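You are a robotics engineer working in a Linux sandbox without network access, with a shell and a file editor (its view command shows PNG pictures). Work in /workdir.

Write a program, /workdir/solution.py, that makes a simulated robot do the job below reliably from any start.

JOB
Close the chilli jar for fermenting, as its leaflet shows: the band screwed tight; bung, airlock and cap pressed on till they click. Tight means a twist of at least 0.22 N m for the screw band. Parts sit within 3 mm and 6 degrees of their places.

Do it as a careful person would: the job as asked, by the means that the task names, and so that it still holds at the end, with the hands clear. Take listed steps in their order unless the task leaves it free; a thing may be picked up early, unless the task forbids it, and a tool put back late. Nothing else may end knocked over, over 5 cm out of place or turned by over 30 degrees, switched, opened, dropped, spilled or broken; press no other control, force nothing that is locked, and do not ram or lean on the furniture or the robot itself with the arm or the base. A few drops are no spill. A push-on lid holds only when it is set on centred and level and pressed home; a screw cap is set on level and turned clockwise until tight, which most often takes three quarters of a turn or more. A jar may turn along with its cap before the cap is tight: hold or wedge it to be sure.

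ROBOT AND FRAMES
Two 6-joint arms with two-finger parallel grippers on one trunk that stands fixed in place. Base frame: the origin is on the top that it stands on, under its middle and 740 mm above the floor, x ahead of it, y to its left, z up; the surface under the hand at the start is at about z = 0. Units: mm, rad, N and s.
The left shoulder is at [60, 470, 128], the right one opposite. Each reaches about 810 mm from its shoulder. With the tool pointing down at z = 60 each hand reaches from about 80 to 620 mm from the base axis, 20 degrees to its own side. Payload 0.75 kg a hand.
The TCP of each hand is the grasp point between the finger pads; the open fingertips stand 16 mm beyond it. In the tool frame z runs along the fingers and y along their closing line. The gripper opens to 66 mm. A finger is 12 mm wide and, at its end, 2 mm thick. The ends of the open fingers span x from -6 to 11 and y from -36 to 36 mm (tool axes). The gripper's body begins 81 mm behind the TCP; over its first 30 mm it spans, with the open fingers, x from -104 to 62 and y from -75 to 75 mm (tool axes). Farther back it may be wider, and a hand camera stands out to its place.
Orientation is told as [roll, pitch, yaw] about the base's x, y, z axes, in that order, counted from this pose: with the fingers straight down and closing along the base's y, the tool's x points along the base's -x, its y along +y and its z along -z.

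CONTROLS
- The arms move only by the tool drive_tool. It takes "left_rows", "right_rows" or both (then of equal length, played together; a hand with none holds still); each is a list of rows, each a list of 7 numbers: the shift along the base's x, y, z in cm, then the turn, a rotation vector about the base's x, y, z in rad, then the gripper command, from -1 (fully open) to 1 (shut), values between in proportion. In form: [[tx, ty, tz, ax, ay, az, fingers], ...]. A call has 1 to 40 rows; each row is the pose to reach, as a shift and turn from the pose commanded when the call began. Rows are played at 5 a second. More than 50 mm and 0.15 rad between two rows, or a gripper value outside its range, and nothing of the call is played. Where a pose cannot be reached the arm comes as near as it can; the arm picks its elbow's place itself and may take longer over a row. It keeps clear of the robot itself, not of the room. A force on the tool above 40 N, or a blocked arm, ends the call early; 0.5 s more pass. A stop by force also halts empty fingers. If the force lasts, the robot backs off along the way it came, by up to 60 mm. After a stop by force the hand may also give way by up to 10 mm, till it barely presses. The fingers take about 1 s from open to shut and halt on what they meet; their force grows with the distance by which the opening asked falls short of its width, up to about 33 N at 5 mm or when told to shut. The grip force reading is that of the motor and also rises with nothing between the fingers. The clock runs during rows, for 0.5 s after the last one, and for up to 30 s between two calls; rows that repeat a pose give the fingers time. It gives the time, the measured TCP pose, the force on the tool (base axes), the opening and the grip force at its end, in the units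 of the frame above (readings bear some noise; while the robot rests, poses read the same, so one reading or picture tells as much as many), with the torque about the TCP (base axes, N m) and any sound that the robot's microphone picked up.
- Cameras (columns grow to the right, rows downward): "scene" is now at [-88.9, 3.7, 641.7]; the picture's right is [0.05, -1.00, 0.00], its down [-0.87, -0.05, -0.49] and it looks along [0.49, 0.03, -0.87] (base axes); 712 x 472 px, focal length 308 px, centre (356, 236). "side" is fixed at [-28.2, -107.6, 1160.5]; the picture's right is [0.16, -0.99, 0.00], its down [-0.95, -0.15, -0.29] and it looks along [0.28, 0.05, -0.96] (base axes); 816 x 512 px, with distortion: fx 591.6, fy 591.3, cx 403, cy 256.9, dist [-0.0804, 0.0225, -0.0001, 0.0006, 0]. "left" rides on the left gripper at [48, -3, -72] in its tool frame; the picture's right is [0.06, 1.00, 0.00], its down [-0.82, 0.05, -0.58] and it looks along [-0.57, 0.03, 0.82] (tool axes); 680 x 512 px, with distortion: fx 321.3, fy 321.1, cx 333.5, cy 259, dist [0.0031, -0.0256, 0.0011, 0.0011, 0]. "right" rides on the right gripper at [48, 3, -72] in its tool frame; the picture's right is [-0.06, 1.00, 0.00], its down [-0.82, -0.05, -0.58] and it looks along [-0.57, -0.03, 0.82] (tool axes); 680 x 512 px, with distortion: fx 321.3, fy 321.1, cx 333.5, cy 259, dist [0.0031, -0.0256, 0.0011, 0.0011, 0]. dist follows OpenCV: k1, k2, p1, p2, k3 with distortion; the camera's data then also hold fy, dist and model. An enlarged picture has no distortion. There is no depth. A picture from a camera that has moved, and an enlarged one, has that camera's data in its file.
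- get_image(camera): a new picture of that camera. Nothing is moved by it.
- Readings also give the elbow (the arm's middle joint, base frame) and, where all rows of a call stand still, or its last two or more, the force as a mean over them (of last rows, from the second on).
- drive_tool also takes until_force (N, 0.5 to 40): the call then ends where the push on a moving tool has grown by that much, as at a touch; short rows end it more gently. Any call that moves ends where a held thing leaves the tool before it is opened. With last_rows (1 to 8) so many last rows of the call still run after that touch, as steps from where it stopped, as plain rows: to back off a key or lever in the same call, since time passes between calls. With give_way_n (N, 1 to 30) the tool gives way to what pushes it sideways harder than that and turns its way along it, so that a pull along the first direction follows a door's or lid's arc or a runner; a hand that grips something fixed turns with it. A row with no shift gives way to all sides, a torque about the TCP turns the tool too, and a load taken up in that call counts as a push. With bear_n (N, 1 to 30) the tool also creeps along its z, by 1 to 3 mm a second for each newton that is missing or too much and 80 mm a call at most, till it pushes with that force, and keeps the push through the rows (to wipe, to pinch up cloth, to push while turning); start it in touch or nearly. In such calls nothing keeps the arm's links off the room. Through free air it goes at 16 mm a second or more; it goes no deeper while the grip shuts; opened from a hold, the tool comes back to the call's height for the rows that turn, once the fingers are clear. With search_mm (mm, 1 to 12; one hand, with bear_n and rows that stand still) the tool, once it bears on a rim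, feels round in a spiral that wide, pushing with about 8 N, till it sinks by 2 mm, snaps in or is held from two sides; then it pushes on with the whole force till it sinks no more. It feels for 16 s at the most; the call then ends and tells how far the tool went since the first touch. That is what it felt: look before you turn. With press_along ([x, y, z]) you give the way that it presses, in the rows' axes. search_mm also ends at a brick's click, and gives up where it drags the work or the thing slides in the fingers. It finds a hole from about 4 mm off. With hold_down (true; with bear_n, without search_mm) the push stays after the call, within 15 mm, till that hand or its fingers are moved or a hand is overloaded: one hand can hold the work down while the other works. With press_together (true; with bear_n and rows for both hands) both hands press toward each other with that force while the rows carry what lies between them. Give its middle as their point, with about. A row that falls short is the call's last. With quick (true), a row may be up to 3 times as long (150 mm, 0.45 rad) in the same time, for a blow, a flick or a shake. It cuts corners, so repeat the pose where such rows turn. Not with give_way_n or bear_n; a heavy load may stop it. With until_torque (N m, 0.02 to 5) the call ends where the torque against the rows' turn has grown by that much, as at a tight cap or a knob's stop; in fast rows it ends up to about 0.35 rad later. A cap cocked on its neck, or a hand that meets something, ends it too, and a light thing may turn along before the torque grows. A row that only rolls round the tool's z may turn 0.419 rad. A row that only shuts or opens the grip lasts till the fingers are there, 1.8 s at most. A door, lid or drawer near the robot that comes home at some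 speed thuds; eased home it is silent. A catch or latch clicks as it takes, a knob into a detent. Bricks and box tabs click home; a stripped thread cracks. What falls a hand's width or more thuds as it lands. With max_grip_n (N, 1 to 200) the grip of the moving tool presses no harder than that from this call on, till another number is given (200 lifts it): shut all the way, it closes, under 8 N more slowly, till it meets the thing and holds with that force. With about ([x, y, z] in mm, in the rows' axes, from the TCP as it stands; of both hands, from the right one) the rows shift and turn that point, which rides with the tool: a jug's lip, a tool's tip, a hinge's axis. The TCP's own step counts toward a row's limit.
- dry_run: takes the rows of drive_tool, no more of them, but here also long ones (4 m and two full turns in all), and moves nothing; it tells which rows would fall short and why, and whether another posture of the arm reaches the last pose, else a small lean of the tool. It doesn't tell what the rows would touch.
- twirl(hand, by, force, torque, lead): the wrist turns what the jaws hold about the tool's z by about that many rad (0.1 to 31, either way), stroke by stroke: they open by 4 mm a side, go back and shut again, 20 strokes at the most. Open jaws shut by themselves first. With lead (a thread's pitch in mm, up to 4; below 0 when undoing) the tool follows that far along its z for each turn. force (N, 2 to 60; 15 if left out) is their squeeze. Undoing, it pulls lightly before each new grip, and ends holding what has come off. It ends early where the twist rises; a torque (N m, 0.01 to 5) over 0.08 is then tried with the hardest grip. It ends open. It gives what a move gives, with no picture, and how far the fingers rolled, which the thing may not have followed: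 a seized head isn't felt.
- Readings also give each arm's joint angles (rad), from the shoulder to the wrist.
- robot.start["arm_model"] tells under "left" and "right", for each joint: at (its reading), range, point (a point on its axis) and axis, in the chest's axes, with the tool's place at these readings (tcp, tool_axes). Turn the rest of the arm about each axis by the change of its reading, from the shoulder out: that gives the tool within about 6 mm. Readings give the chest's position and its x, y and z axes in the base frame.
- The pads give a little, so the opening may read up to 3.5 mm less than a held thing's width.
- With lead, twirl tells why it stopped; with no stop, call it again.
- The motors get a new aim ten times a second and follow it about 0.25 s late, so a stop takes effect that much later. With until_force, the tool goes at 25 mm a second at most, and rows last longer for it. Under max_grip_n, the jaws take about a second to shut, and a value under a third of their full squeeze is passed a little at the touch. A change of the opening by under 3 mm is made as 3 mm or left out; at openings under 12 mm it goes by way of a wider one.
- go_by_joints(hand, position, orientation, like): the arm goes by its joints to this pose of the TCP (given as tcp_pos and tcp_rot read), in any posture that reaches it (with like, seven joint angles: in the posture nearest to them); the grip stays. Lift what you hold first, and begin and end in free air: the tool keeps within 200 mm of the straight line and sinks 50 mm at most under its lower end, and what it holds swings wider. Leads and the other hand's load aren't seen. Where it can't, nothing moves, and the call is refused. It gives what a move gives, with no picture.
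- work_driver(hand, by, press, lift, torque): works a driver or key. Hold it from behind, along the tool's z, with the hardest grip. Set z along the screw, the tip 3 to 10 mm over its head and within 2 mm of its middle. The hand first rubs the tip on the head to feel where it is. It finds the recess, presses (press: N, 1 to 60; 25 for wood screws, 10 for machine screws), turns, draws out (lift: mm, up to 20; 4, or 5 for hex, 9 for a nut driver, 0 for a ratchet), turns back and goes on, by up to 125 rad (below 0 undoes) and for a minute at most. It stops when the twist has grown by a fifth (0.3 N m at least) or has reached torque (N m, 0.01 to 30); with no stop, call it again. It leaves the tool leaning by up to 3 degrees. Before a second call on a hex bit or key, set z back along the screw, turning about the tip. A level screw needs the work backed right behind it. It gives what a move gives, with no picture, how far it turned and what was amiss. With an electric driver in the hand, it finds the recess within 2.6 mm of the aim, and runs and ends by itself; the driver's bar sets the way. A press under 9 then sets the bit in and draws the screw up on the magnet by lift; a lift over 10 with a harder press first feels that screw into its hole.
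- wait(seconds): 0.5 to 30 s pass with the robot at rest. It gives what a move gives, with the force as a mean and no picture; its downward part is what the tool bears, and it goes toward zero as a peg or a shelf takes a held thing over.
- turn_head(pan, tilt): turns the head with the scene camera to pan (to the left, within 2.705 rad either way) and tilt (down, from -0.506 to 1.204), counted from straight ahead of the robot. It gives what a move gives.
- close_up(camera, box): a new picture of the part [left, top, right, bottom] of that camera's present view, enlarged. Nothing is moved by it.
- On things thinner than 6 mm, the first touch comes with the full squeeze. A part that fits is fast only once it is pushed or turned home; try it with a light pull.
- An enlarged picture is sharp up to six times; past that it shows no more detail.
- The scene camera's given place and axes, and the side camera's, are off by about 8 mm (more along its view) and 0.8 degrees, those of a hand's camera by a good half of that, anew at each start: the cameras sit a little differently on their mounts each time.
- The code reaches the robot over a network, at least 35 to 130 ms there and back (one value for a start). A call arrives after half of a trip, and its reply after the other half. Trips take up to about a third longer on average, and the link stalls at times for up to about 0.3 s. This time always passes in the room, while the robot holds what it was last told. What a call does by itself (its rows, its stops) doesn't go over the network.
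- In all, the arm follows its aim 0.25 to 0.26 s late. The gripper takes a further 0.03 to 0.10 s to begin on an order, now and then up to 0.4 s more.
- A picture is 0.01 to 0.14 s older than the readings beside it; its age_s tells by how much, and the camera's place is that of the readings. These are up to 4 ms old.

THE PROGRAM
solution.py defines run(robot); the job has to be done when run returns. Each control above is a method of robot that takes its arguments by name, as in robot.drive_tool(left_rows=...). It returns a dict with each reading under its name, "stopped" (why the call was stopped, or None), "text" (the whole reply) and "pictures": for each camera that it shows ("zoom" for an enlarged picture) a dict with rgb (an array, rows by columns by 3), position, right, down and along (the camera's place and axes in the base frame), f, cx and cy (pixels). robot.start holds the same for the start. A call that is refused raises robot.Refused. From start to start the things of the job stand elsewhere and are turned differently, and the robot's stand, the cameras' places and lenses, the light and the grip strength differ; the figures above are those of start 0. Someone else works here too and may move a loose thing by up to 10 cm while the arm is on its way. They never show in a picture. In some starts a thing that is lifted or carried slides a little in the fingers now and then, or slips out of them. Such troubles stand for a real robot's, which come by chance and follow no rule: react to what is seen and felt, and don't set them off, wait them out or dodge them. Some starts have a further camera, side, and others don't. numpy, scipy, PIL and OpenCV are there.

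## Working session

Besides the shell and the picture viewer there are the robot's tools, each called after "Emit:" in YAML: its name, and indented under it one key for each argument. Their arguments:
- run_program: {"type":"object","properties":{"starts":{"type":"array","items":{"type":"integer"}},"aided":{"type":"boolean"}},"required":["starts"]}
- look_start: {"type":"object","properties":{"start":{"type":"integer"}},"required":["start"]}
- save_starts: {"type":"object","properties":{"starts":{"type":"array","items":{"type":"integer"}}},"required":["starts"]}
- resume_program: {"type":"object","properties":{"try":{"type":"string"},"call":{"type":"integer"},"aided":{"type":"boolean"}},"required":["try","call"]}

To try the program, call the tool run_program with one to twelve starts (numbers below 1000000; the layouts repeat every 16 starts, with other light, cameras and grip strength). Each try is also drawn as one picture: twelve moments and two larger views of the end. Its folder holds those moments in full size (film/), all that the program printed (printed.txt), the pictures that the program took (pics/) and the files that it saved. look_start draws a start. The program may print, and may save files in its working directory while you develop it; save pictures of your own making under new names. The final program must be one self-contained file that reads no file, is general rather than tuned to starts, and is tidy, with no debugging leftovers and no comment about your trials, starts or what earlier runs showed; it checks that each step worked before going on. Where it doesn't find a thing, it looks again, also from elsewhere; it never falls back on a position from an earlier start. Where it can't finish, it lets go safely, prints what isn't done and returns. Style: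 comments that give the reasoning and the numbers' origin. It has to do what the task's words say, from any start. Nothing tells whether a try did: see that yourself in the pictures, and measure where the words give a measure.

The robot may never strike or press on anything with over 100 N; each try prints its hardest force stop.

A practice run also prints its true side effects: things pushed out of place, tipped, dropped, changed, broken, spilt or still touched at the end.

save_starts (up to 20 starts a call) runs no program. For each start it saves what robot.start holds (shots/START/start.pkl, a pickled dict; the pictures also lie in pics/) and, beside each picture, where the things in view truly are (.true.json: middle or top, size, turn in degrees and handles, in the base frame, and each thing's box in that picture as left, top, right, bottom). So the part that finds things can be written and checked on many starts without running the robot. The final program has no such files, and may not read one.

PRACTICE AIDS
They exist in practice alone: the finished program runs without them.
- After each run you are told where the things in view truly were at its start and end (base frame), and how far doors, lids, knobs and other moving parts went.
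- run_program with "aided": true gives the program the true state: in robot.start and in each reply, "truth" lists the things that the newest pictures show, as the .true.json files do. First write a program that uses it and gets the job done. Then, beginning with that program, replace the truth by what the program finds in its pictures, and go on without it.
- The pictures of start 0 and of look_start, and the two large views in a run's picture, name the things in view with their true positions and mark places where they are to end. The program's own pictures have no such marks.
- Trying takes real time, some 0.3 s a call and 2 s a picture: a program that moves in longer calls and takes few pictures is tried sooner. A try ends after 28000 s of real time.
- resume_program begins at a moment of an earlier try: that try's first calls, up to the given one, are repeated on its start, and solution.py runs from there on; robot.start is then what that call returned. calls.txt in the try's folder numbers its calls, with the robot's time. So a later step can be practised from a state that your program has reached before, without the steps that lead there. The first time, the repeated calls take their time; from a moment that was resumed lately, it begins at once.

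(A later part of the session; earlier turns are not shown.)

```bash
cd /workdir && cat src/a_geom.py src/b_shapes.py
```

```text
"""Close the chilli jar for fermenting, in the order of its leaflet.

Lengths are in mm, angles in rad, forces in N. A pose is a 4 x 4 matrix in the base frame.
"""
import itertools
from collections import namedtuple

import cv2
import numpy as np
from numpy.linalg import inv, norm
from scipy.spatial.transform import Rotation

X, Y, Z = np.eye(3)
DOWNWARD = np.diag([-1.0, 1.0, -1.0])  # the tool's axes at roll = pitch = yaw = 0


class Trouble(Exception):
    """A step did not come out as it should."""


# ---------------------------------------------------------------- poses

def unit(v):
    return np.asarray(v, float) / (norm(v, axis=-1, keepdims=True) + 1e-12)


def rot(vector):
    return Rotation.from_rotvec(np.reshape(vector, (-1, 3))).as_matrix().reshape(np.shape(vector) + (3,))


def rotvec(matrix):
    return Rotation.from_matrix(matrix).as_rotvec()


def pose(axes=np.eye(3), origin=np.zeros(3)):
    T = np.zeros(np.broadcast_shapes(np.shape(axes)[:-2], np.shape(origin)[:-1]) + (4, 4))
    T[..., :3, :3], T[..., :3, 3], T[..., 3, 3] = axes, origin, 1
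    return T


def shifted(T, shift):
    return pose(T[..., :3, :3], T[..., :3, 3] + shift)


def turned(T, vector, pivot):
    R = rot(vector)
    return pose(R, pivot - R @ pivot) @ T


def apply(T, points):
    return points @ np.swapaxes(T[..., :3, :3], -1, -2) + T[..., None, :3, 3]


def swing(a, b):
    """The rotation vector of the shortest turn from direction a to direction b."""
    axis = np.cross(a, b)
    return unit(axis) * np.arctan2(norm(axis), a @ b)


def angle(a, b):
    return np.arctan2(norm(np.cross(a, b)), a @ b)


def laid(axis, origin):
    """A pose with its z along this axis, and its y level."""
    across = unit(np.cross(Z, axis)) if abs(axis[2]) < 0.99999 else Y
    return pose(np.c_[np.cross(across, axis), across, axis], origin)


def spin(axis, angles):
    return rot(np.multiply.outer(angles, axis))


def directions(slopes, headings):
    """Directions at these slopes from upright, with so many headings for each that has any."""
    return [rot(Z * 2 * np.pi * k / headings) @ rot(Y * slope) @ Z for slope in slopes
            for k in range(headings if np.sin(slope) > 0.1 else 1)]


# ---------------------------------------------------------------- the arm's kinematics

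class Chain:
    """Waist, shoulder, elbow and a three-joint wrist, with the sizes that the robot reports."""

    JOINTS = [0, 1, 3, 4, 5, 6]  # the third of the seven reported joints does not move

    def __init__(self, model, chest):
        points = np.array(model['point']) + chest
        upper, outward = points[3] - points[1], unit((points[5] - points[1]) * [1, 1, 0])
        self.shoulder = points[1]
        self.lengths = norm([upper, points[5] - points[3], model['tcp'] + chest - points[5]], axis=1)
        self.crook = np.arctan2(upper @ outward, upper[2]) - model['at'][1]
        self.limits = np.array(model['range'])[self.JOINTS]

    def links(self, q, flaws=np.zeros(15)):
        """Elbow, wrist and tool pose. flaws: joint zeros (6), sag (4), stand (3), link lengths (2)."""
        q = np.asarray(q, float) + flaws[:6]
        slope, twist, bend = q[..., 1] + q[..., 2], q[..., 3], q[..., 4]
        # A joint sags with its load's lever: the tool's height derived by that joint, in metres.
        a, b, c = self.lengths / 1000
        forearm = b * np.sin(slope) + c * (np.sin(slope) * np.cos(bend) + np.cos(slope) * np.sin(bend) * np.cos(twist))
        q[..., 1:5] += flaws[6:10] * np.stack([
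            a * np.sin(q[..., 1] + self.crook) + forearm, forearm,
            -c * np.sin(slope) * np.sin(bend) * np.sin(twist),
            c * (np.cos(slope) * np.sin(bend) + np.sin(slope) * np.cos(bend) * np.cos(twist))], -1)
        a, b, c = self.lengths + np.r_[flaws[13:15], 0]
        waist = spin(-Z, q[..., 0])
        elbow = self.shoulder + flaws[10:13] + a * (waist @ spin(Y, q[..., 1] + self.crook))[..., 2]
        R = waist @ spin(Y, q[..., 1] + q[..., 2])
        wrist = elbow + b * R[..., 2]
        R = R @ spin(-Z, q[..., 3]) @ spin(Y, q[..., 4]) @ spin(-Z, q[..., 5])
        return elbow, wrist, pose(R, wrist + c * R[..., 2])

    def tool(self, q, flaws=np.zeros(15)):
        return self.links(q, flaws)[2]

    def solve(self, T):
        """Joint angles with the elbow up and the wrist bent down. Out of reach, the arm is stretched."""
        a, b, c = self.lengths
        w = T[..., :3, 3] - c * T[..., :3, 2] - self.shoulder
        waist = -np.arctan2(w[..., 1], w[..., 0])
        bend = np.arccos(np.clip((norm(w, axis=-1) ** 2 - a * a - b * b) / (2 * a * b), -1, 1))
        upper = np.arctan2(norm(w[..., :2], axis=-1), w[..., 2]) - np.arctan2(b * np.sin(bend), a + b * np.cos(bend))
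        R = spin(-Y, upper + bend) @ spin(Z, waist) @ T[..., :3, :3]
        return np.stack([waist, upper - self.crook, bend + self.crook, -np.arctan2(R[..., 1, 2], R[..., 0, 2]),
                         np.arccos(np.clip(R[..., 2, 2], -1, 1)), -np.arctan2(R[..., 2, 1], -R[..., 2, 0])], -1)

    def spare(self, q):
        """How far the joints are from their stops, and from a straight elbow or wrist, where the tool wanders."""
        low = np.maximum(self.limits[:, 0], [-9, -9, self.crook + 0.5, -1.9, 0.25, -9])
        high = np.minimum(self.limits[:, 1], [9, 9, 9, 1.9, 9, 9])
        return np.minimum(q - low, high - q).min(-1)


# ---------------------------------------------------------------- the shapes

class Lathe:
    """A solid of revolution about its z, from its section: (radius, height) corners, outer wall rising."""

    def __init__(self, colour, section, clear=False):
        self.colour, self.section, self.clear, self.members = colour, np.array(section, float), clear, [self]
        self.radius, self.height = self.section.max(0)
        self.middle = Z * self.height / 2
        self.span = np.hypot(2 * self.radius, self.height)
        # The section at 0.1 mm a cell, pared by one cell so that an edge does not hide itself.
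        solid = np.zeros((int(self.height * 10) + 22, int(self.radius * 10) + 12), np.uint8)
        cv2.fillPoly(solid, [np.round((self.section + [0, 1]) * 10).astype(np.int32)], 1)
        self.solid = cv2.erode(solid, np.ones((3, 3), np.uint8))
        self.gap = self.span / 45
        rings = [(r, z, a) for r, z in self.section if r > 0
                 for a in np.linspace(0, 2 * np.pi, max(8, int(2 * np.pi * r / self.gap)), endpoint=False)]
        r, z, a = np.array(rings).T
        self.rings = np.stack([r * np.cos(a), r * np.sin(a), z], 1), np.stack([-np.sin(a), np.cos(a), 0 * a], 1)
        # Points spread through the solid: from any side they show in the part's own colour.
        z, r = np.nonzero(cv2.erode(solid, np.ones((19, 19), np.uint8), borderValue=1))
        rng = np.random.default_rng(0)
        some, a = rng.choice(len(r), 150, p=(r + 1) / (r + 1).sum()), rng.uniform(0, 2 * np.pi, 150)
        self.inside = np.stack([r[some] * np.cos(a), r[some] * np.sin(a), z[some] - 10], 1) / 10

    def depth(self, slope):
        """How far the solid reaches below its origin while its axis is this far from upright."""
        return max(0, *self.section @ [np.sin(slope), -np.cos(slope)])

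    def resting(self, axis, spot):
        """The pose with this axis in which it touches the spot's level, with its middle above the spot."""
        origin = (spot - axis * self.height / 2) * [1, 1, 0] + Z * (spot[2] + self.depth(angle(axis, Z)))
        return laid(axis, origin)

    def hides(self, points, eye):
        """Which of these points lie behind the solid, as seen from the eye (all in its own frame)."""
        hidden = np.zeros(len(points), bool)
        if self.clear:
            return hidden
        way = unit(eye - points)
        nearest = ((self.middle - points) * way).sum(1)
        near = norm(points + np.maximum(nearest, 0)[:, None] * way - self.middle, axis=1) < self.span / 2
        steps = np.r_[np.arange(0.3, 3, 0.3), np.arange(3, self.span, 0.8)]
        steps = np.maximum(nearest[near] - self.span / 2, 0)[:, None] + steps
        path = points[near, None] + steps[..., None] * way[near, None]
        r = np.clip(np.hypot(path[..., 0], path[..., 1]) * 10 + 0.5, 0, self.solid.shape[1] - 1).astype(int)
        z = np.clip(path[..., 2] * 10 + 10.5, 0, self.solid.shape[0] - 1).astype(int)
        hidden[near] = self.solid[z, r].any(1)
        return hidden

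    def patches(self, eye):
        """Colours by which it is known, each with points that show in that colour."""
        return [(self.colour, self.inside)]

    def edges(self, eye):
        """Points and tangents on the rings at the section's corners and on the walls' silhouettes."""
        points, tangents = [self.rings[0]], [self.rings[1]]
        for (r, z), (dr, dz) in zip(self.section, np.roll(self.section, -1, 0) - self.section):
            if r > 0 and (abs(dz) if self.clear else dz) > 1.5:
                grazing = (r + dr * (eye[2] - z) / dz) / (np.hypot(eye[0], eye[1]) + 1e-9)
                for side in (-1, 1) if abs(grazing) < 1 else ():
                    a = np.arctan2(eye[1], eye[0]) + side * np.arccos(grazing)
                    out = np.array([np.cos(a), np.sin(a), 0])
                    n = max(1, int(np.hypot(dr, dz) / self.gap))
                    points.append(r * out + z * Z + np.outer((np.arange(n) + 0.5) / n, dr * out + dz * Z))
                    tangents.append(np.tile(unit(dr * out + dz * Z), (n, 1)))
        points, tangents = np.vstack(points), np.vstack(tangents)
        seen = ~self.hides(points, eye)
        return points[seen], tangents[seen]


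TIP = np.array([2.6, 0, 16])  # the middle between the fingertips, in the tool frame


def finger_section(width, back):
    """Corners of the +y finger, back mm behind its tip: inner -x, inner +x, outer +x, outer -x.

    The fingers are wedges; their slopes are measured in the hand cameras' pictures.
    """
    flare = min(back, 66)
    inner, outer = width / 2 - 0.1 + 0.098 * flare, width / 2 + 0.5 + 0.31 * flare
    return np.array([[-2.6 - 0.36 * flare, inner, 16 - back], [7.8 + 0.31 * flare, inner, 16 - back],
                     [7.8 + 0.24 * flare, outer, 16 - back], [-2.6 - 0.3 * flare, outer, 16 - back]])


class Fingers:
    """The edges of both fingers that the hand's own camera sees, in the tool frame."""

    middle, members = TIP, []

    def __init__(self, width):
        self.width = width

    def edges(self, eye):
        tip, root = finger_section(self.width, 0), finger_section(self.width, 36)
        points, tangents = [], []
        for a, b, n in ((tip[0], root[0], 60), (tip[1], root[1], 40), (tip[2], root[2], 50), (tip[0], tip[1], 24)):
            for mirror in ([1, 1, 1], [1, -1, 1]):
                points.append((a + np.outer((np.arange(n) + 0.5) / n, b - a)) * mirror)
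                tangents.append(np.tile(unit(b - a) * mirror, (n, 1)))
        return np.vstack(points), np.vstack(tangents)

    def cover(self, view, tool):
        """Mark the fingers, and 1 mm around them, as blocked in the view."""
        rim = [[-1, -0.5, 1], [1, -0.5, 1], [1, 1.5, 1], [-1, 1.5, 1]]
        corners = np.vstack([finger_section(self.width, back) + rim for back in (0, 66)])
        for mirror in ([1, 1, 1], [1, -1, 1]):
            pixels = np.clip(view.project(apply(tool, corners * mirror)), -2e4, 2e4)
            cv2.fillConvexPoly(view.blocked, cv2.convexHull(pixels.astype(np.int32)), 1)


# The parts' sections, measured in enlarged pictures from several sides. Each stands as it is fitted.
SHAPES = {
    'jar': Lathe('red', [(0, 3), (38, 3), (38, 80), (35.3, 85.4), (26, 91), (26, 104), (22.4, 104), (22.4, 105.7),
                         (21.6, 106.5), (20, 106.5), (20, 91), (0, 91), (0, 80), (33.2, 80), (34.7, 78.5), (34.7, 6),
                         (0, 6)], clear=True),
    'weight': Lathe('white', [(0, 0), (16.5, 0), (18.5, 2), (18.5, 8), (16.5, 10), (7, 10), (7, 20.5), (5.5, 22), (0, 22)]),
    'seal': Lathe('orange', [(23.1, 0), (25.5, 0), (26, 0.5), (26, 3.5), (25.5, 4), (23.1, 4), (22.6, 3.5), (22.6, 0.5)]),
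    'insert': Lathe('white', [(8, 0), (18.5, 0), (19.5, 1), (19.5, 5), (26, 5), (26, 8), (13, 8), (13, 16.2), (12.2, 17),
                              (8.8, 17), (8, 16.2)]),
    'band': Lathe('yellow', [(28, 0), (30.2, 0), (30.2, 18.8), (29, 20), (20.25, 20), (20.25, 17), (28, 17)]),
    'bung': Lathe('black', [(4.8, 0), (6.7, 0), (7.7, 1), (7.7, 8), (11.5, 8), (11.5, 17), (10.5, 18), (6, 18), (4.8, 16.8)]),
    'airlock': Lathe('white', [(0, 0), (3, 0), (4.5, 1.5), (4.5, 16), (15, 16), (16, 17), (16, 65.6), (15.6, 66), (13, 66),
                               (13, 20), (0, 20)]),
    'float': Lathe('blue', [(8, 0), (10, 0), (10, 35), (9, 36), (0, 36), (0, 33), (8, 33)]),
    'cap': Lathe('red', [(16.3, 0), (19.5, 0), (19.5, 11.8), (18.3, 13), (0, 13), (0, 10), (16.3, 10)]),
}
FILLING = Lathe('red', [(0, 6), (34, 6), (34, 78), (0, 78)])  # the part of the jar that cannot be seen through


class Stack(Lathe):
    """The jar with the parts that are on it, as (shape, height) layers. They hide it, so all are fitted as one."""

    def __init__(self, layers):
        super().__init__(FILLING.colour, SHAPES['jar'].section, clear=True)
        self.layers = [(SHAPES['jar'], 0), *layers]
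        self.members = [FILLING, *(shape for shape, _ in self.layers)]
        self.top = max(height + shape.height for shape, height in self.layers)

    def uncovered(self, points, eye, owner):
        """Which of these points of one layer no other layer hides."""
        return ~np.any([shape.hides(points - Z * height, eye - Z * height)
                        for shape, height in [(FILLING, 0), *self.layers] if shape is not owner], 0)

    def patches(self, eye):
        """From the side the filling shows; from above the band hides it."""
        layers = [(FILLING, 0), *(layer for layer in self.layers if layer[0] is SHAPES['band'])]
        return [(shape.colour, (shape.inside + Z * height)[self.uncovered(shape.inside + Z * height, eye, shape)])
                for shape, height in layers]

    def edges(self, eye):
        seen = []
        for shape, height in self.layers:
            points, tangents = shape.edges(eye - Z * height)
            shown = self.uncovered(points + Z * height, eye, shape)
            seen.append((points[shown] + Z * height, tangents[shown]))
        return tuple(map(np.vstack, zip(*seen)))
```

```bash
cd /workdir && cat src/c_vision.py
```

```text
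# ---------------------------------------------------------------- seeing a part's edges

class View:
    """An undistorted picture, with the best known pose of its camera."""

    def __init__(self, picture, camera, stance):
        self.camera, self.stance = camera, stance  # stance: the joint angles, or the head camera's pose
        self.f = picture['f']
        self.centre = np.array([picture['cx'], picture['cy']]) - 0.5  # cx, cy count from a pixel's corner
        self.rgb = picture['rgb']
        if picture.get('dist') is not None:
            ideal = np.array([[self.f, 0, self.centre[0]], [0, self.f, self.centre[1]], [0, 0, 1]])
            real = ideal.copy()
            real[1, 1] = picture.get('fy', self.f)
            self.rgb = cv2.undistort(self.rgb, real, np.array(picture['dist'], float), None, ideal)
        self.size = np.array(self.rgb.shape[1::-1])
        self.image = cv2.GaussianBlur(self.rgb.astype(np.float32), (0, 0), 0.7)
        self.pose = camera_pose(picture)
        self.blocked = np.zeros(self.rgb.shape[:2], np.uint8)  # pixels that the robot covers
        self.solids = []  # (shape, pose) of the parts that may stand in the way
        self.fields, self.tints = {}, {}

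    @property
    def eye(self):
        return self.pose[:3, 3]

    def project(self, points):
        local = (points - self.eye) @ self.pose[:3, :3]
        return self.centre + self.f * local[..., :2] / np.maximum(local[..., 2:], 1)

    def ray(self, pixels):
        plane = (pixels - self.centre) / self.f
        return np.concatenate([plane, np.ones_like(plane[..., :1])], -1) @ self.pose[:3, :3].T

    def on_level(self, pixels, height):
        ray = self.ray(pixels)
        return self.eye + ray * (height - self.eye[2]) / np.minimum(ray[..., 2:], -1e-3)

    def scale(self, point):
        """Pixels per mm at this point."""
        return self.f / max((point - self.eye) @ self.pose[:3, 2], 1)

    def shows(self, points, owner):
        """Which of these points of a shape are in the picture, and behind nothing but that shape."""
        pixels = self.project(points)
        seen = ((pixels > 4) & (pixels < self.size - 5)).all(-1)
        column, row = np.clip(np.round(pixels), 0, self.size - 1).astype(int).T
        seen &= self.blocked[row, column] == 0
        for shape, T in self.solids:
            if shape not in owner.members and seen.any():
                back = inv(T)
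                seen[seen] = ~shape.hides(apply(back, points[seen]), apply(back, self.eye[None])[0])
        return seen

    def contrast(self, pixels, normals, half):
        """The colour step across each edge sample, at offsets of -half .. half pixels."""
        line = pixels[:, None] + np.arange(-half - 1, half + 2)[:, None] * normals[:, None]
        strip = 0
        for side in (-2, 0, 2):
            at = (line + side * normals[:, None, ::-1] * [1, -1]).astype(np.float32)
            strip = strip + cv2.remap(self.image, at[..., 0], at[..., 1], cv2.INTER_LINEAR,
                                      borderMode=cv2.BORDER_REPLICATE)
        return norm(strip[:, 2:] - strip[:, :-2], axis=-1) / 3

    def field(self, blur):
        """Edge directions as (cos 2a, sin 2a), faded where the step is under some 8 grey levels."""
        if blur not in self.fields:
            smooth = cv2.GaussianBlur(self.image, (0, 0), blur)
            gx, gy = cv2.Sobel(smooth, -1, 1, 0) / 4, cv2.Sobel(smooth, -1, 0, 1) / 4
            power = (gx * gx + gy * gy).sum(-1) + (12 / blur) ** 2
            self.fields[blur] = np.stack([(gx * gx - gy * gy).sum(-1), 2 * (gx * gy).sum(-1)]) / power
        return self.fields[blur]

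    def tint(self, colour):
        """How well each pixel has this colour (0 .. 1), judged against the grey mat around it."""
        if not self.tints:
            free = self.blocked == 0
            image = self.image + 4
            dull = np.ptp(image, axis=2) / image.max(2)
            grey = np.median(image[free & (dull <= np.median(dull[free]))], axis=0)
            hue, saturation, value = cv2.split(cv2.cvtColor(image / grey, cv2.COLOR_RGB2HSV))
            # The mat's own brightness varies with sun and shade: take its median over 130 mm.
            shrink = min(31 / (130 * self.scale(self.on_level(self.size / 2, 0))), 1)
            small = cv2.resize(np.where(free, value, 1), None, fx=shrink, fy=shrink, interpolation=cv2.INTER_AREA)
            mat = cv2.medianBlur(np.clip(small * 80, 1, 255).astype(np.uint8), 31)
            light = value / cv2.resize(mat.astype(np.float32) / 80, value.shape[::-1])
            for name, (middle, width, least) in HUES.items():
                off = np.abs((hue - middle + 180) % 360 - 180)
                self.tints[name] = ramp(off, width + 5, width - 3) * ramp(saturation, least - 0.08, least + 0.08)
            self.tints['wood'] *= ramp(light, 0.6, 0.9)
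            self.tints['white'] = ramp(light, 1.03, 1.35) * ramp(saturation, 0.4, 0.28)
            self.tints['black'] = ramp(light, 0.9, 0.35) * ramp(saturation * light, 0.3, 0.2)
            self.tints['mat'] = ramp(np.abs(np.log(light)), 0.5, 0.3) * ramp(saturation, 0.35, 0.25)
        return self.tints[colour]

    def tint_at(self, colour, points):
        column, row = np.clip(np.round(self.project(points)), 0, self.size - 1).astype(int).T
        return self.tint(colour)[row, column]


# Hue and its half width in degrees, and the least saturation, as measured on the parts.
HUES = {'red': (0, 12, 0.33), 'orange': (16, 10, 0.38), 'wood': (31, 13, 0.22), 'yellow': (51, 9, 0.25),
        'blue': (225, 20, 0.35)}


def ramp(value, zero, one):
    return np.clip((value - zero) / (one - zero), 0, 1)


def camera_pose(picture):
    axes = np.stack([picture['right'], picture['down'], picture['along']], 1)
    return pose(Rotation.from_matrix(axes).as_matrix(), np.array(picture['position'], float))


def outline(view, shape, T):
    """The shape's visible edge samples at pose T: own coordinates, pixels and normals in the picture."""
    points, tangents = shape.edges(apply(inv(T), view.eye[None])[0])
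    seen = view.shows(apply(T, points), shape)
    points, tangents = points[seen], tangents[seen]
    pixels = view.project(apply(T, points))
    along = unit(view.project(apply(T, points + 0.01 * tangents)) - pixels)
    return points, pixels, along[:, ::-1] * [-1, 1]


def slide(view, shape, T, reach):
    """Slide the outline over the picture by up to reach mm; return its best match and the pose there."""
    _, pixels, normals = outline(view, shape, T)
    if len(pixels) < 20:
        return -1.0, T
    scale = view.scale(T[:3, 3])
    n = int(reach * scale) + 1
    field = np.pad(view.field(max(1.5, round(scale / 2))), ((0, 0), (n, n), (n, n)))
    every = len(pixels) // 150 + 1
    match = 0
    for (x, y), (a, b) in zip(np.round(pixels[::every]).astype(int), normals[::every].astype(np.float32)):
        window = field[:, y:y + 2 * n + 1, x:x + 2 * n + 1]
        match = match + window[0] * (a * a - b * b) + window[1] * (2 * a * b)
    y, x = np.unravel_index(match.argmax(), match.shape)
    middle = apply(T, shape.middle[None])[0]
    there = view.eye + view.ray(view.project(middle) + [x - n, y - n]) * view.f / view.scale(middle)
    return match.max() / len(pixels[::every]), shifted(T, there - middle)


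def snap(slopes, contrast, stiffness, pull, spread, tries):
    """Find the small motion that lays the most edge samples on edges of the picture.

    slopes: pixels per unit of motion for each sample. The prior pulls toward the motion `pull`.
    Rings that lie close together are easily mistaken for each other, so many first guesses
    are annealed side by side and the best is kept.
    """
    before, at, after = contrast[:, :-2], contrast[:, 1:-1], contrast[:, 2:]
    half = at.shape[1] // 2
    index, sample = np.arange(at.shape[1]), np.arange(len(at))
    peak = (at > before) & (at >= after) & (at > 5)  # 5 grey levels is above the cameras' grain
    offset = index - half + 0.5 * (before - after) / np.minimum(before - 2 * at + after, -1e-6)
    strength = np.where(peak, at / (at + 15), 0)
    below = np.maximum.accumulate(np.where(peak, index, -999), 1)
    above = np.minimum.accumulate(np.where(peak, index, 999)[:, ::-1], 1)[:, ::-1]
    nearest = np.clip(np.where(index - below <= above - index, below, above), 0, 2 * half)
    strength = strength[sample[:, None], nearest]
    offset = np.where(strength > 0, offset[sample[:, None], nearest], 0)

    n = len(stiffness)
    scatter = np.linalg.cholesky(inv(2 * slopes.T @ slopes / len(slopes) / spread ** 2 + stiffness))
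    motion = np.random.default_rng(0).standard_normal((tries, n)) @ scatter.T
    motion[0] = 0
    squares = (slopes[:, :, None] * slopes[:, None, :]).reshape(len(slopes), -1)
    for sigma in [*np.geomspace(max(0.3 * spread, 1.5), 1, 8), 1]:
        shift = motion @ slopes.T
        k = np.clip(np.round(shift).astype(int) + half, 0, 2 * half)
        weight = strength[sample, k] * np.exp(-0.5 * np.minimum(((offset[sample, k] - shift) / sigma) ** 2, 50))
        # Neighbouring samples err alike, so ten of them count as one.
        gain = 0.1 / sigma ** 2
        score = 0.1 * weight.sum(1) - 0.5 * np.einsum('ki,ij,kj->k', motion - pull, stiffness, motion - pull)
        normal = gain * (weight @ squares).reshape(-1, n, n) + stiffness
        motion = np.linalg.solve(normal, (gain * (weight * offset[sample, k]) @ slopes + stiffness @ pull)[..., None])
        motion = motion[..., 0]
    best = score.argmax()
    return motion[best], weight[best].mean(), normal[best]


Fit = namedtuple('Fit', 'pose support sureness share')
NO_FIT = Fit(None, 0.0, None, 0.0)


def fit(view, shape, guess, sigma):
    """Fit the shape's edges, from a guess that is within some 4 mm in the picture.

    sigma is the guess's doubt: along the shape's x, y, z, then about its x, y (and z, if that shows).
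    The Fit holds the pose, the mean edge strength under the outline (0 .. 1), the information
    matrix of the pose in the same terms as sigma, and the share of the outline that is in view.
    """
    n, T = len(sigma), guess
    stiffness = np.diag(1 / np.square(sigma))
    scale = view.scale(apply(T, shape.middle[None])[0])
    for spread, tries in ((max(2 * scale, 2), 120), (max(0.7 * scale, 1), 50), (1, 1)):
        points, pixels, normals = outline(view, shape, T)
        if len(points) < 20:
            return NO_FIT
        motions = [points + 0.01 * e for e in (X, Y, Z)] + [points + 0.01 * np.cross(e / 100, points) for e in (X, Y, Z)]
        slopes = np.stack([((view.project(apply(T, p)) - pixels) * normals).sum(1) for p in motions], 1)
        slopes = (slopes * [100, 100, 100, 1e4, 1e4, 1e4])[:, :n]
        back = inv(T) @ guess
        pull = np.r_[back[:3, 3], rotvec(back[:3, :3])][:n]
        motion, support, sureness = snap(slopes, view.contrast(pixels, normals, int(3 * spread) + 5),
                                         stiffness, pull, spread, tries)
        T = T @ pose(rot(np.r_[motion[3:], 0][:3]), motion[:3])
    return Fit(T, support, sureness, len(points) / len(shape.edges(apply(inv(T), view.eye[None])[0])[0]))


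# ---------------------------------------------------------------- finding a part anywhere

# The table within the arms' reach, as a grid of 2 mm cells.
CELL = 2.0
GRID = np.stack(np.meshgrid(np.arange(-60, 560, CELL), np.arange(-420, 620, CELL), [0], indexing='ij'), -1)[:, :, 0]


def cell(points):
    index = np.round((points[..., :2] - GRID[0, 0, :2]) / CELL).astype(int)
    return tuple(np.moveaxis(np.clip(index, 0, np.array(GRID.shape[:2]) - 1), -1, 0))


def from_above(view, values, height):
    """Values given for each pixel, laid out on the grid as they lie at this height; 0 out of view."""
    pixels = view.project(GRID + Z * height).astype(np.float32)
    return cv2.remap((values * (view.blocked == 0)).astype(np.float32), pixels[..., 0], pixels[..., 1], cv2.INTER_LINEAR)


def blobs(view, shape, area):
    """The places in the area (a mask on the grid) where a patch of the shape's size and colour stands out most."""
    plan = from_above(view, view.tint(shape.colour), max(shape.height * 0.4, 10))
    n = int(0.9 * shape.radius / CELL)
    disc = cv2.getStructuringElement(cv2.MORPH_ELLIPSE, (2 * n + 1, 2 * n + 1)).astype(np.float32)
    if shape.inside[:, :2].std() * np.sqrt(2) > 0.8 * shape.radius:
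        disc = cv2.circle(disc, (n, n), int(0.6 * n), 0, -1)  # a ring
    score = (cv2.filter2D(plan, -1, disc / disc.sum()) - 0.9 * cv2.GaussianBlur(plan, (0, 0), 1.3 * n)) * area
    for _ in range(9 if shape.colour in ('black', 'white') else 5):  # shadows are black, too, and glare is white
        best = np.unravel_index(score.argmax(), score.shape)
        if score[best] < 0.04:
            return
        yield GRID[best]
        score[norm(GRID - GRID[best], axis=-1) < shape.radius + 4] = 0


def agreement(view, shape, T):
    """The outline's pixels, and how well the picture's edges run along it at each (-1 .. 1)."""
    _, pixels, normals = outline(view, shape, T)
    column, row = np.round(pixels).astype(int).T
    cos2, sin2 = view.field(max(1.5, round(view.scale(T[:3, 3]) / 3)))[:, row, column]
    a, b = normals.T
    return pixels, cos2 * (a * a - b * b) + sin2 * 2 * a * b


def likeness(view, shape, T):
    """How well the picture bears out the part at this pose: its edges' directions, and its colour."""
    pixels, edges = agreement(view, shape, T)
    if len(pixels) < 20:
        return 0.0
    # The colour has to end at the outline: it is compared with a hem 4 mm outside.
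    hull = cv2.convexHull(pixels.astype(np.float32))[:, 0]
    hem = np.linspace(hull, np.roll(hull, 1, 0), 4, endpoint=False).reshape(-1, 2)
    length = np.tile(norm(hull - np.roll(hull, 1, 0), axis=1), 4)
    hem += unit(hem - hull.mean(0)) * 4 * view.scale(T[:3, 3])
    column, row = np.clip(np.round(hem), 0, view.size - 1).astype(int).T
    tints = []
    for colour, points in shape.patches(apply(inv(T), view.eye[None])[0]):
        points = apply(T, points)[view.shows(apply(T, points), shape)]
        if len(points) >= 15:
            tints.append(view.tint_at(colour, points).mean() - np.average(view.tint(colour)[row, column], weights=length))
    return edges.mean() * np.clip(0.2 + 1.3 * max(tints, default=0.3), 0.1, 1.0)


def search(view, shape, area, slopes):
    """All plausible finds of the part, resting with its axis at one of these slopes, as (likeness, Fit)."""
    axes = directions(slopes, 24)
    for spot in blobs(view, shape, area):
        tried = [slide(view, shape, shape.resting(axis, spot), max(0.35 * shape.span, 18)) for axis in axes]
        tried.sort(key=lambda each: -each[0])
        for match, T in tried[:4]:
            if match > 0.2 and match > 0.75 * tried[0][0]:
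                depth = 8 + 4 * (view.camera != 'scene')
                found = fit(view, shape, T, [depth] * 3 + [0.15 if abs(T[2, 2]) < 0.9 else 0.02, 0.02])
                if found.share > 0.45:
                    yield likeness(view, shape, found.pose), found
```

```bash
cd /workdir && cat src/d_survey.py src/e_arm.py src/f_room.py
```

```text
# ---------------------------------------------------------------- self-calibration

class Survey:
    """Where the hands and cameras truly are, worked out from everything that they have seen.

    The readings are some mm and degrees off, but smoothly and repeatably so. Each upright part
    is a landmark of known height, and all sightings of all landmarks are adjusted together.
    """

    # Doubt before any sighting. A camera's mount: shift, then turn, as the robot's data give them.
    HAND_MOUNT, HEAD_MOUNT = [2.5, 2.5, 4.5] + [0.008] * 3, [7, 7, 12] + [0.014] * 3
    ARM = [0.03] * 6 + [0.03, 0.04, 0.06, 0.06] + [2] * 3 + [1.5] * 2

    def __init__(self, chains, mounts):
        self.chains, self.mounts = chains, mounts
        self.doubt = {'scene': self.HEAD_MOUNT, **{side: self.HAND_MOUNT + self.ARM for side in chains}}
        self.flaws = {camera: np.zeros(len(doubt)) for camera, doubt in self.doubt.items()}
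        self.sightings = {camera: [] for camera in self.doubt}
        self.fingers = {side: [] for side in chains}
        self.marks, self.priors = [], []
        self.ends = np.cumsum([0] + [len(doubt) for doubt in self.doubt.values()])
        self.adjust(1)

    def tool(self, side, q):
        return self.chains[side].tool(q, self.flaws[side][6:])

    def joints(self, side, T):
        """The joint readings at which the tool truly has the pose T."""
        chain = self.chains[side]
        q = chain.solve(T)
        for _ in range(4):
            q = chain.solve(T @ inv(self.tool(side, q)) @ chain.tool(q))
        return q

    def camera(self, camera, stance, flaws=None):
        flaws = self.flaws[camera] if flaws is None else flaws
        if camera != 'scene':
            stance = self.chains[camera].tool(stance, flaws[6:]) @ self.mounts[camera]
        return stance @ pose(rot(flaws[3:6]), flaws[:3])

    def new_mark(self, origin, doubt):
        """A landmark within this doubt of the origin in x and y, and within 0.3 mm of its level."""
        self.marks.append(np.array(origin, float))
        self.priors.append([origin, [doubt, doubt, 0.3]])
        self.adjust(1)
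        return len(self.marks) - 1

    def add(self, view, mark, found, radius):
        """Note a sighting; its doubt is widened by what the shapes and the arm's model leave out."""
        seen = inv(view.pose) @ found.pose
        sight = seen[:3, 3] @ seen[:3, :3]
        doubt = inv(found.sureness) + np.diag([0.2 ** 2 + (0.001 * norm(sight)) ** 2] * 3 + [0.008 ** 2] * 2)
        doubt[:3, :3] += np.outer(sight, sight) * (0.004 + 0.25 * norm(sight) / view.f / radius) ** 2
        self.sightings[view.camera].append((view.stance, mark, seen, inv(np.linalg.cholesky(doubt))))

    def add_fingers(self, view, found):
        doubt = inv(found.sureness) + np.diag([0.25 ** 2] * 3 + [0.008 ** 2] * 3)
        self.fingers[view.camera].append((inv(view.pose) @ found.pose, inv(np.linalg.cholesky(doubt))))

    def misfits(self, camera, flaws, marks):
        """Each sighting's misfit in units of its doubt, padded to six numbers."""
        rows = []
        if self.sightings[camera]:
            stance, mark, seen, whiten = map(np.array, zip(*self.sightings[camera]))
            T = self.camera(camera, stance, flaws) @ seen
            off = np.einsum('nij,ni->nj', T[:, :3, :3], marks[mark] - T[:, :3, 3])
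            off = np.c_[off, -T[:, 2, 1], T[:, 2, 0]]
            rows.append(np.c_[np.einsum('nij,nj->ni', whiten, off), np.zeros(len(off))])
        for seen, whiten in self.fingers.get(camera, []):
            off = inv(self.mounts[camera] @ pose(rot(flaws[3:6]), flaws[:3]) @ seen)
            rows.append([whiten @ np.r_[off[:3, 3], rotvec(off[:3, :3])]])
        return np.vstack(rows) if rows else np.zeros((0, 6))

    def adjust(self, rounds=3):
        """Gauss-Newton steps; a sighting that disagrees with the rest loses its weight."""
        ends, priors = self.ends, np.reshape(self.priors, (-1, 2, 3))
        stiffness = np.concatenate([*self.doubt.values(), priors[:, 1].ravel()]) ** -2.0
        for _ in range(rounds):
            marks = np.array(self.marks).reshape(-1, 3)
            off = np.concatenate([*self.flaws.values(), (marks - priors[:, 0]).ravel()])
            normal, push = np.diag(stiffness), -stiffness * off
            for first, (camera, flaws) in zip(ends, self.flaws.items()):
                misfit = self.misfits(camera, flaws, marks)
                if not len(misfit):
                    continue
                slopes = np.zeros(misfit.shape + off.shape)
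                for k, step in enumerate(np.eye(len(flaws)) * 1e-5):
                    slopes[..., first + k] = (self.misfits(camera, flaws + step, marks) - misfit) / 1e-5
                mark = np.array([sighting[1] for sighting in self.sightings[camera]], int)
                for k, step in enumerate((X, Y, Z)):
                    change = self.misfits(camera, flaws, marks + step) - misfit
                    slopes[np.arange(len(mark)), :, ends[-1] + 3 * mark + k] = change[:len(mark)]
                weight = 1 / np.sqrt(1 + (misfit ** 2).sum(1) / 12)
                slopes = (slopes * weight[:, None, None]).reshape(-1, len(off))
                normal += slopes.T @ slopes
                push -= slopes.T @ (misfit * weight[:, None]).ravel()
            step = np.linalg.solve(normal, push)
            for first, flaws in zip(ends, self.flaws.values()):
                flaws += step[first:first + len(flaws)]
            self.marks = list(marks + step[ends[-1]:].reshape(-1, 3))
        self.covariance = inv(normal)

    def scatter(self, view, point, mark=None):
        """The standard deviation, in mm, of where this point (or landmark) will show in the view."""
        flaws, first = self.flaws[view.camera], self.ends[list(self.flaws).index(view.camera)]
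        slopes = np.zeros((3, len(self.covariance)))
        local = inv(view.pose) @ np.r_[point, 1]
        base = self.camera(view.camera, view.stance) @ local
        for k, step in enumerate(np.eye(len(flaws)) * 1e-5):
            slopes[:, first + k] = (self.camera(view.camera, view.stance, flaws + step) @ local - base)[:3] / 1e-5
        if mark is not None:
            slopes[:, self.ends[-1] + 3 * mark:][:, :3] = -np.eye(3)
        return np.sqrt(np.linalg.eigvalsh(slopes @ self.covariance @ slopes.T)[-1])


# ---------------------------------------------------------------- moving one arm

def tool_reading(reply, side):
    axes = Rotation.from_euler('xyz', reply[side + '_tcp_rot']).as_matrix() @ DOWNWARD
    return pose(axes, np.array(reply[side + '_tcp_pos']))


Grasp = namedtuple('Grasp', 'cost arm hold width tool')  # hold: the part's pose in the tool frame


class Arm:
    """Moves the true tool along true paths, through joints that stick."""

    # A joint follows its aim only once the aim leads by this much (found by stepping to and fro).
    STICTION = np.array([4.5, 8.5, 7.5, 2.0, 2.5, 4.0]) / 1000
    DROOP = np.array([0, 14, 11, 0, 0, 0]) / 1000  # and gravity holds it this far past its aim
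    STIFFNESS = np.array([43, 265, 227, 10, 37, 10.4])  # N m per rad between a joint and its aim
    WIDEST = 66.0

    def __init__(self, robot, side, survey):
        self.robot, self.side, self.survey, self.chain = robot, side, survey, survey.chains[side]
        self.lead = np.zeros(6)  # how far each joint's aim is ahead of it, within its stiction
        self.strain = np.zeros(6)  # and how much farther, while the tool pushes on something
        self.q = self.chain.solve(tool_reading(robot.start, side))
        self.grip, self.gripped = -1.0, 0.0  # the gripper's command, and its opening when it last took hold
        self.held, self.hold = None, None  # the thing in the fingers, and its pose in the tool frame
        self.span = 0.0  # its width there, unsqueezed
        self.clicks = 0
        self.fumbles, self.mishaps = 0, []  # mishaps in this hold, and the joint angles of all so far
        self.note(robot.start)

    @property
    def tool(self):
        return self.survey.tool(self.side, self.q)

    @property
    def grasp(self):
        return Grasp(0, self, self.hold, self.span, self.tool)

    @property
    def load(self):
        """The held thing as balls in the tool frame."""
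        return np.c_[self.held.corners(self.hold), np.full(16, 2.0)] if self.held else np.zeros((0, 4))

    @property
    def empty(self):
        """Fingers that have lost their thing close; on a soft one they only creep by a little."""
        return self.width < 0.5 * self.gripped

    def note_joints(self, q):
        self.lead = np.clip(self.lead - (q - self.q), -self.STICTION, self.STICTION)
        self.q = q

    def note(self, reply):
        self.note_joints(self.chain.solve(tool_reading(reply, self.side)))
        self.width = reply[self.side + '_grip_width']
        self.force = np.array(reply.get(self.side + '_mean force', reply[self.side + '_wrist_force']))
        self.torque = np.array(reply[self.side + '_torque'])
        self.clicks += any(sound in str(reply.get('heard')) for sound in ('click', 'snap'))

    def drive(self, rows, **options):
        """rows: shifts in mm and rotation vectors."""
        rows = [[*map(float, row[:3] / 10), *map(float, row[3:]), float(self.grip)] for row in np.array(rows, float)]
        try:
            reply = self.robot.drive_tool(**{self.side + '_rows': rows}, **options)
        except self.robot.Refused as refusal:
            reply = {**self.robot.wait(seconds=0.5), 'stopped': str(refusal)}
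        self.note(reply)
        return reply

    def play(self, path, push=None, **options):
        """Run through these joint angles, one a row, with each aim leading its joint's motion.

        With push (a force), the aims are set off as far as the joints will give under that force,
        so that the tool presses that way and no other.
        """
        start, lead, aims = self.q, self.lead, []
        origin = self.chain.tool(start + lead + self.strain - self.DROOP)
        strain = np.zeros(6) if push is None else self.levers() @ push / self.STIFFNESS
        for k, (q, step) in enumerate(zip(path, np.diff([start, *path], axis=0) + (strain - self.strain) / len(path))):
            lead = lead + (np.sign(step) * self.STICTION - lead) * np.minimum(np.abs(step) / 0.0008, 1) ** 2
            aims.append(q + lead + self.strain + (strain - self.strain) * (k + 1) / len(path) - self.DROOP)
        aim, aims = aims[-1], self.chain.tool(aims + aims[-1:])
        self.lead = lead + path[-1] - start  # note() takes off what the joints really did
        reply = self.drive(np.c_[aims[:, :3, 3] - origin[:3, 3], rotvec(aims[:, :3, :3] @ origin[:3, :3].T)], **options)
        # A joint that has come along is at the edge of its stiction, whatever the sums say.
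        dragged = (np.abs(self.q - start) > 0.004) & (np.abs(lead) > 0.99 * self.STICTION)
        self.lead = np.where(dragged, lead, self.lead)
        self.strain = np.zeros(6) if push is None or reply['stopped'] else aim + self.DROOP - self.q - self.lead
        return reply

    def levers(self):
        """How far the TCP moves for each joint, in metres per rad."""
        return (self.chain.tool(self.q + 1e-4 * np.eye(6)) - self.chain.tool(self.q))[:, :3, 3] * 10

    def spaced(self, corners, pace):
        """Joint angles along a polyline, at most pace mm and 0.11 rad of the tool's motion apart."""
        fine = np.vstack([np.linspace(a, b, 30) for a, b in zip(corners, corners[1:])])
        T = self.chain.tool(fine)
        turns = norm(rotvec(T[1:, :3, :3] @ np.swapaxes(T[:-1, :3, :3], 1, 2)), axis=1)
        rows = np.r_[0, np.cumsum(np.maximum(norm(np.diff(T[:, :3, 3], axis=0), axis=1) / pace, turns / 0.11) + 1e-9)]
        n = int(rows[-1]) + 1
        # The first and last rows are half as long, for a soft start and stop.
        marks = np.r_[(np.arange(n) + 0.5) * rows[-1] / n, rows[-1]]
        return np.stack([np.interp(marks, rows, joint) for joint in fine.T], 1)

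    def travel(self, corners):
        """Go through free air. A call lands some 4 % of its length off, so a long way ends with a short call."""
        path = self.spaced([self.q, *corners], 35)
        ends = [*range(20, len(path) - 4, 20), *([len(path) - 3] if len(path) > 6 else [])]
        for piece in np.split(path, ends):
            self.demand(self.play(self.spaced([self.q, piece[0]], 25)[1:-1].tolist() + piece.tolist()))

    def glide(self, T, pace=15.0, **options):
        """One straight move of the true tool to the pose T."""
        here = self.tool
        shift, turn = T[:3, 3] - here[:3, 3], rotvec(T[:3, :3] @ here[:3, :3].T)
        n = int(max(norm(shift) / pace, norm(turn) / 0.08, 4 * ('push' in options or self.strain.any()))) + 1
        share = np.arange(1, n + 1)[:, None] / n
        poses = pose(rot(share * turn) @ here[:3, :3], here[:3, 3] + share * shift)
        return self.play(self.survey.joints(self.side, poses), **options)

    def miss(self, T):
        """How far the tool is from T: sideways and in height (mm), and turned (rad)."""
        off = T[:3, 3] - self.tool[:3, 3]
        return norm(off[:2]), abs(off[2]), norm(rotvec(T[:3, :3] @ self.tool[:3, :3].T))

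    def go(self, T, within=2.0, pace=15.0):
        for _ in range(5):
            self.demand(self.glide(T, pace))
            sideways, height, turn = self.miss(T)
            if sideways < within and height < within + 0.5 and turn < 0.01 + 0.005 * within:
                return
        if max(sideways, height) > within + 3:
            raise Trouble('the %s arm does not get to its pose' % self.side)

    def lower(self, T, push=0.0):
        """Sink to T from above, 4 mm at a time, so that a touch stays gentle; return the height that is left."""
        heights = [self.tool[2, 3] - T[2, 3]]
        while heights[-1] > 0.6 and (len(heights) < 3 or heights[-3] - heights[-1] > 1):
            self.demand(self.glide(shifted(T, Z * max(heights[-1] - 4, 0)), 5, push=-Z * push))
            heights.append(self.tool[2, 3] - T[2, 3])
        return heights[-1]

    def bear(self, T, push, drop=0.4):
        """Push down with this force; the tool keeps to T but for its height, which is the work's."""
        return self.glide(shifted(T, Z * (self.tool[2, 3] - T[2, 3] - drop)), 4, push=-Z * push)

    def relax(self):
        """Stop pushing; a strained arm would spring aside when the fingers open."""
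        if self.strain.any():
            self.glide(self.tool)

    def demand(self, reply):
        if self.held and self.empty:
            raise Trouble('the %s has left the fingers' % self.held.name)
        if reply['stopped']:
            raise Trouble('the %s arm was stopped: %s' % (self.side, reply['stopped']))

    def open_to(self, width):
        self.grip = np.clip(1 - 2 * width / self.WIDEST, -1, 1)
        return self.drive(np.zeros((2, 6)))

    def squeeze(self, force):
        self.grip = 1.0
        self.drive(np.zeros((4, 6)), max_grip_n=force)
        self.gripped = self.width

    def look(self, points=None):
        """A picture from this hand; an enlarged one if there are points to frame."""
        if points is None:
            picture = self.robot.get_image(camera=self.side)['pictures'][self.side]
        else:
            lens = self.robot.start['pictures'][self.side]
            local = apply(inv(self.survey.camera(self.side, self.q)), points)
            box = frame_box(lens, [lens['cx'], lens['cy']] + lens['f'] * local[:, :2] / np.maximum(local[:, 2:], 1))
            picture = self.robot.close_up(camera=self.side, box=box)['pictures']['zoom']
        self.note_joints(self.chain.solve(camera_pose(picture) @ inv(self.survey.mounts[self.side])))
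        view = View(picture, self.side, self.q)
        view.pose = self.survey.camera(self.side, self.q)
        Fingers(self.width).cover(view, self.tool)
        return view


def frame_box(lens, pixels):
    """A box of the picture's own proportions around these pixels, enlarging five times at most."""
    size = np.array(lens['rgb'].shape[1::-1])
    low, high = np.clip(pixels.min(0), 0, size), np.clip(pixels.max(0), 0, size)
    half = np.clip(((high - low) / size).max(), 0.2, 1) * size / 2
    middle = np.clip((low + high) / 2, half, size - half)
    return [int(v) for v in (*(middle - half), *(middle + half))]


# ---------------------------------------------------------------- keeping clear of things

def hand_balls(width):
    """The hand as balls (x, y, z, radius) in the tool frame; the body's size is the robot's own figure."""
    balls = []
    for back in (0, 6, 12, 20, 30, 42, 54, 66, 80):
        corners = finger_section(width, back)
        corners = np.vstack([corners, (corners + np.roll(corners, 1, 0)) / 2])
        balls += [[*corner * [1, side, 1], back / 20] for corner in corners for side in (-1, 1)]
    for x, y in itertools.product(np.linspace(-92, 50, 8), np.linspace(-63, 63, 7)):
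        balls.append([x, y, -93, 18])
    balls += [[48, 0, -80, 22], [-85, 0, -125, 35], [40, 0, -125, 35], [-35, 0, -125, 45], [0, 0, -160, 45]]
    return np.array(balls)


def arm_balls(arm, q, width, load):
    """Centres and radii of the balls of the hand, its load and the forearm at these joint angles."""
    elbow, wrist, T = arm.chain.links(q, arm.survey.flaws[arm.side][6:])
    balls = np.vstack([hand_balls(width), load])
    forearm = wrist[..., None, :] + np.linspace(0, 1, 7)[:, None] * (elbow - wrist)[..., None, :]
    return np.concatenate([apply(T, balls[:, :3]), forearm], -2), np.r_[balls[:, 3], np.full(7, 40.0)]


class Room:
    """Upright posts (x, y, radius, top) that stand for everything on the table."""

    # The robot's own mast, leaning back from its foot.
    MAST = [(10, 0, 58, 20), (5, 0, 28, 80), (-15, 0, 28, 180), (-40, 0, 28, 300), (-70, 0, 30, 700)]

    def __init__(self, posts, far, sides, overhead):
        self.posts, self.far, self.sides = self.MAST + posts, far, sides
        self.overhead = overhead  # a hand above this height passes over the jar, wherever that stands

    def gap(self, centres, radii):
        """The least gap between any of these balls and the room, over the last axis."""
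        x, y, z = np.moveaxis(centres, -1, 0)
        # Beyond the parts stand things that were not surveyed: leaflets ahead, other work at the sides.
        gaps = [np.maximum(self.far - x, z - 290), np.maximum(np.minimum(y - self.sides[0], self.sides[1] - y), z - 100)]
        gaps.append(np.where(radii > 2, z - 4, 6 * z + 3))  # only a fingertip may come right down to the table
        least = np.min(gaps, 0)
        for px, py, radius, top in self.posts:
            out, up = np.hypot(x - px, y - py) - radius, z - top
            least = np.minimum(least, np.where((out > 0) & (up > 0), np.hypot(out, up), np.maximum(out, up)))
        return (least - radii).min(-1)

    def clearance(self, arm, q, width, load=np.zeros((0, 4))):
        """The least gap of the arm at these joint angles, to the room and to its own stand."""
        centres, radii = arm_balls(arm, q, width, load)
        own_stand = norm(centres[..., :-7, :2] - arm.chain.shoulder[:2], axis=-1) - radii[:-7] - 60
        return np.minimum(self.gap(centres, radii), own_stand.min(-1))

    def raised(self, arm, q, higher=0, ahead=0):
        """Joint angles with the same tool axes, but the whole hand overhead, and drawn in where the arm is too short."""
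        _, wrist, T = arm.chain.links(q)
        centres, radii = arm_balls(arm, q, arm.width, arm.load)
        to = wrist - arm.chain.shoulder + [ahead, 0, max(self.overhead + higher - (centres[:, 2] - radii).min(), 0)]
        to[:2] *= min(1, np.sqrt(max(585 ** 2 - to[2] ** 2, 1)) / norm(to[:2]))
        return arm.chain.solve(shifted(T, arm.chain.shoulder + to - wrist))

    def route(self, arm, goal):
        """The corners of a way to these joint angles: up, over and down."""
        ends = self.clearance(arm, np.array([arm.q, goal]), arm.width, arm.load)
        best = (-np.inf, None)
        for ahead, higher in itertools.product((0, 50, -50, 110), range(0, 200, 30)):
            corners = [self.raised(arm, arm.q, higher, ahead), self.raised(arm, goal, higher, ahead), goal]
            path = arm.spaced([arm.q, *corners], 12)
            # The margin is 20 mm, but for the first and last steps, which start from the ends' own gaps.
            steps = np.arange(len(path))
            need = np.minimum(20, np.minimum(ends[0] - 2 + steps, ends[1] - 2 + steps[::-1]))
            slack = (self.clearance(arm, path, arm.width, arm.load) - need).min()
            if arm.chain.spare(path).min() > -0.3 and slack > best[0]:
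                best = (slack, corners)
            if best[0] >= 0:
                break
        if best[0] < -12:
            raise Trouble('there is no clear way for the %s arm' % arm.side)
        return best[1]
```

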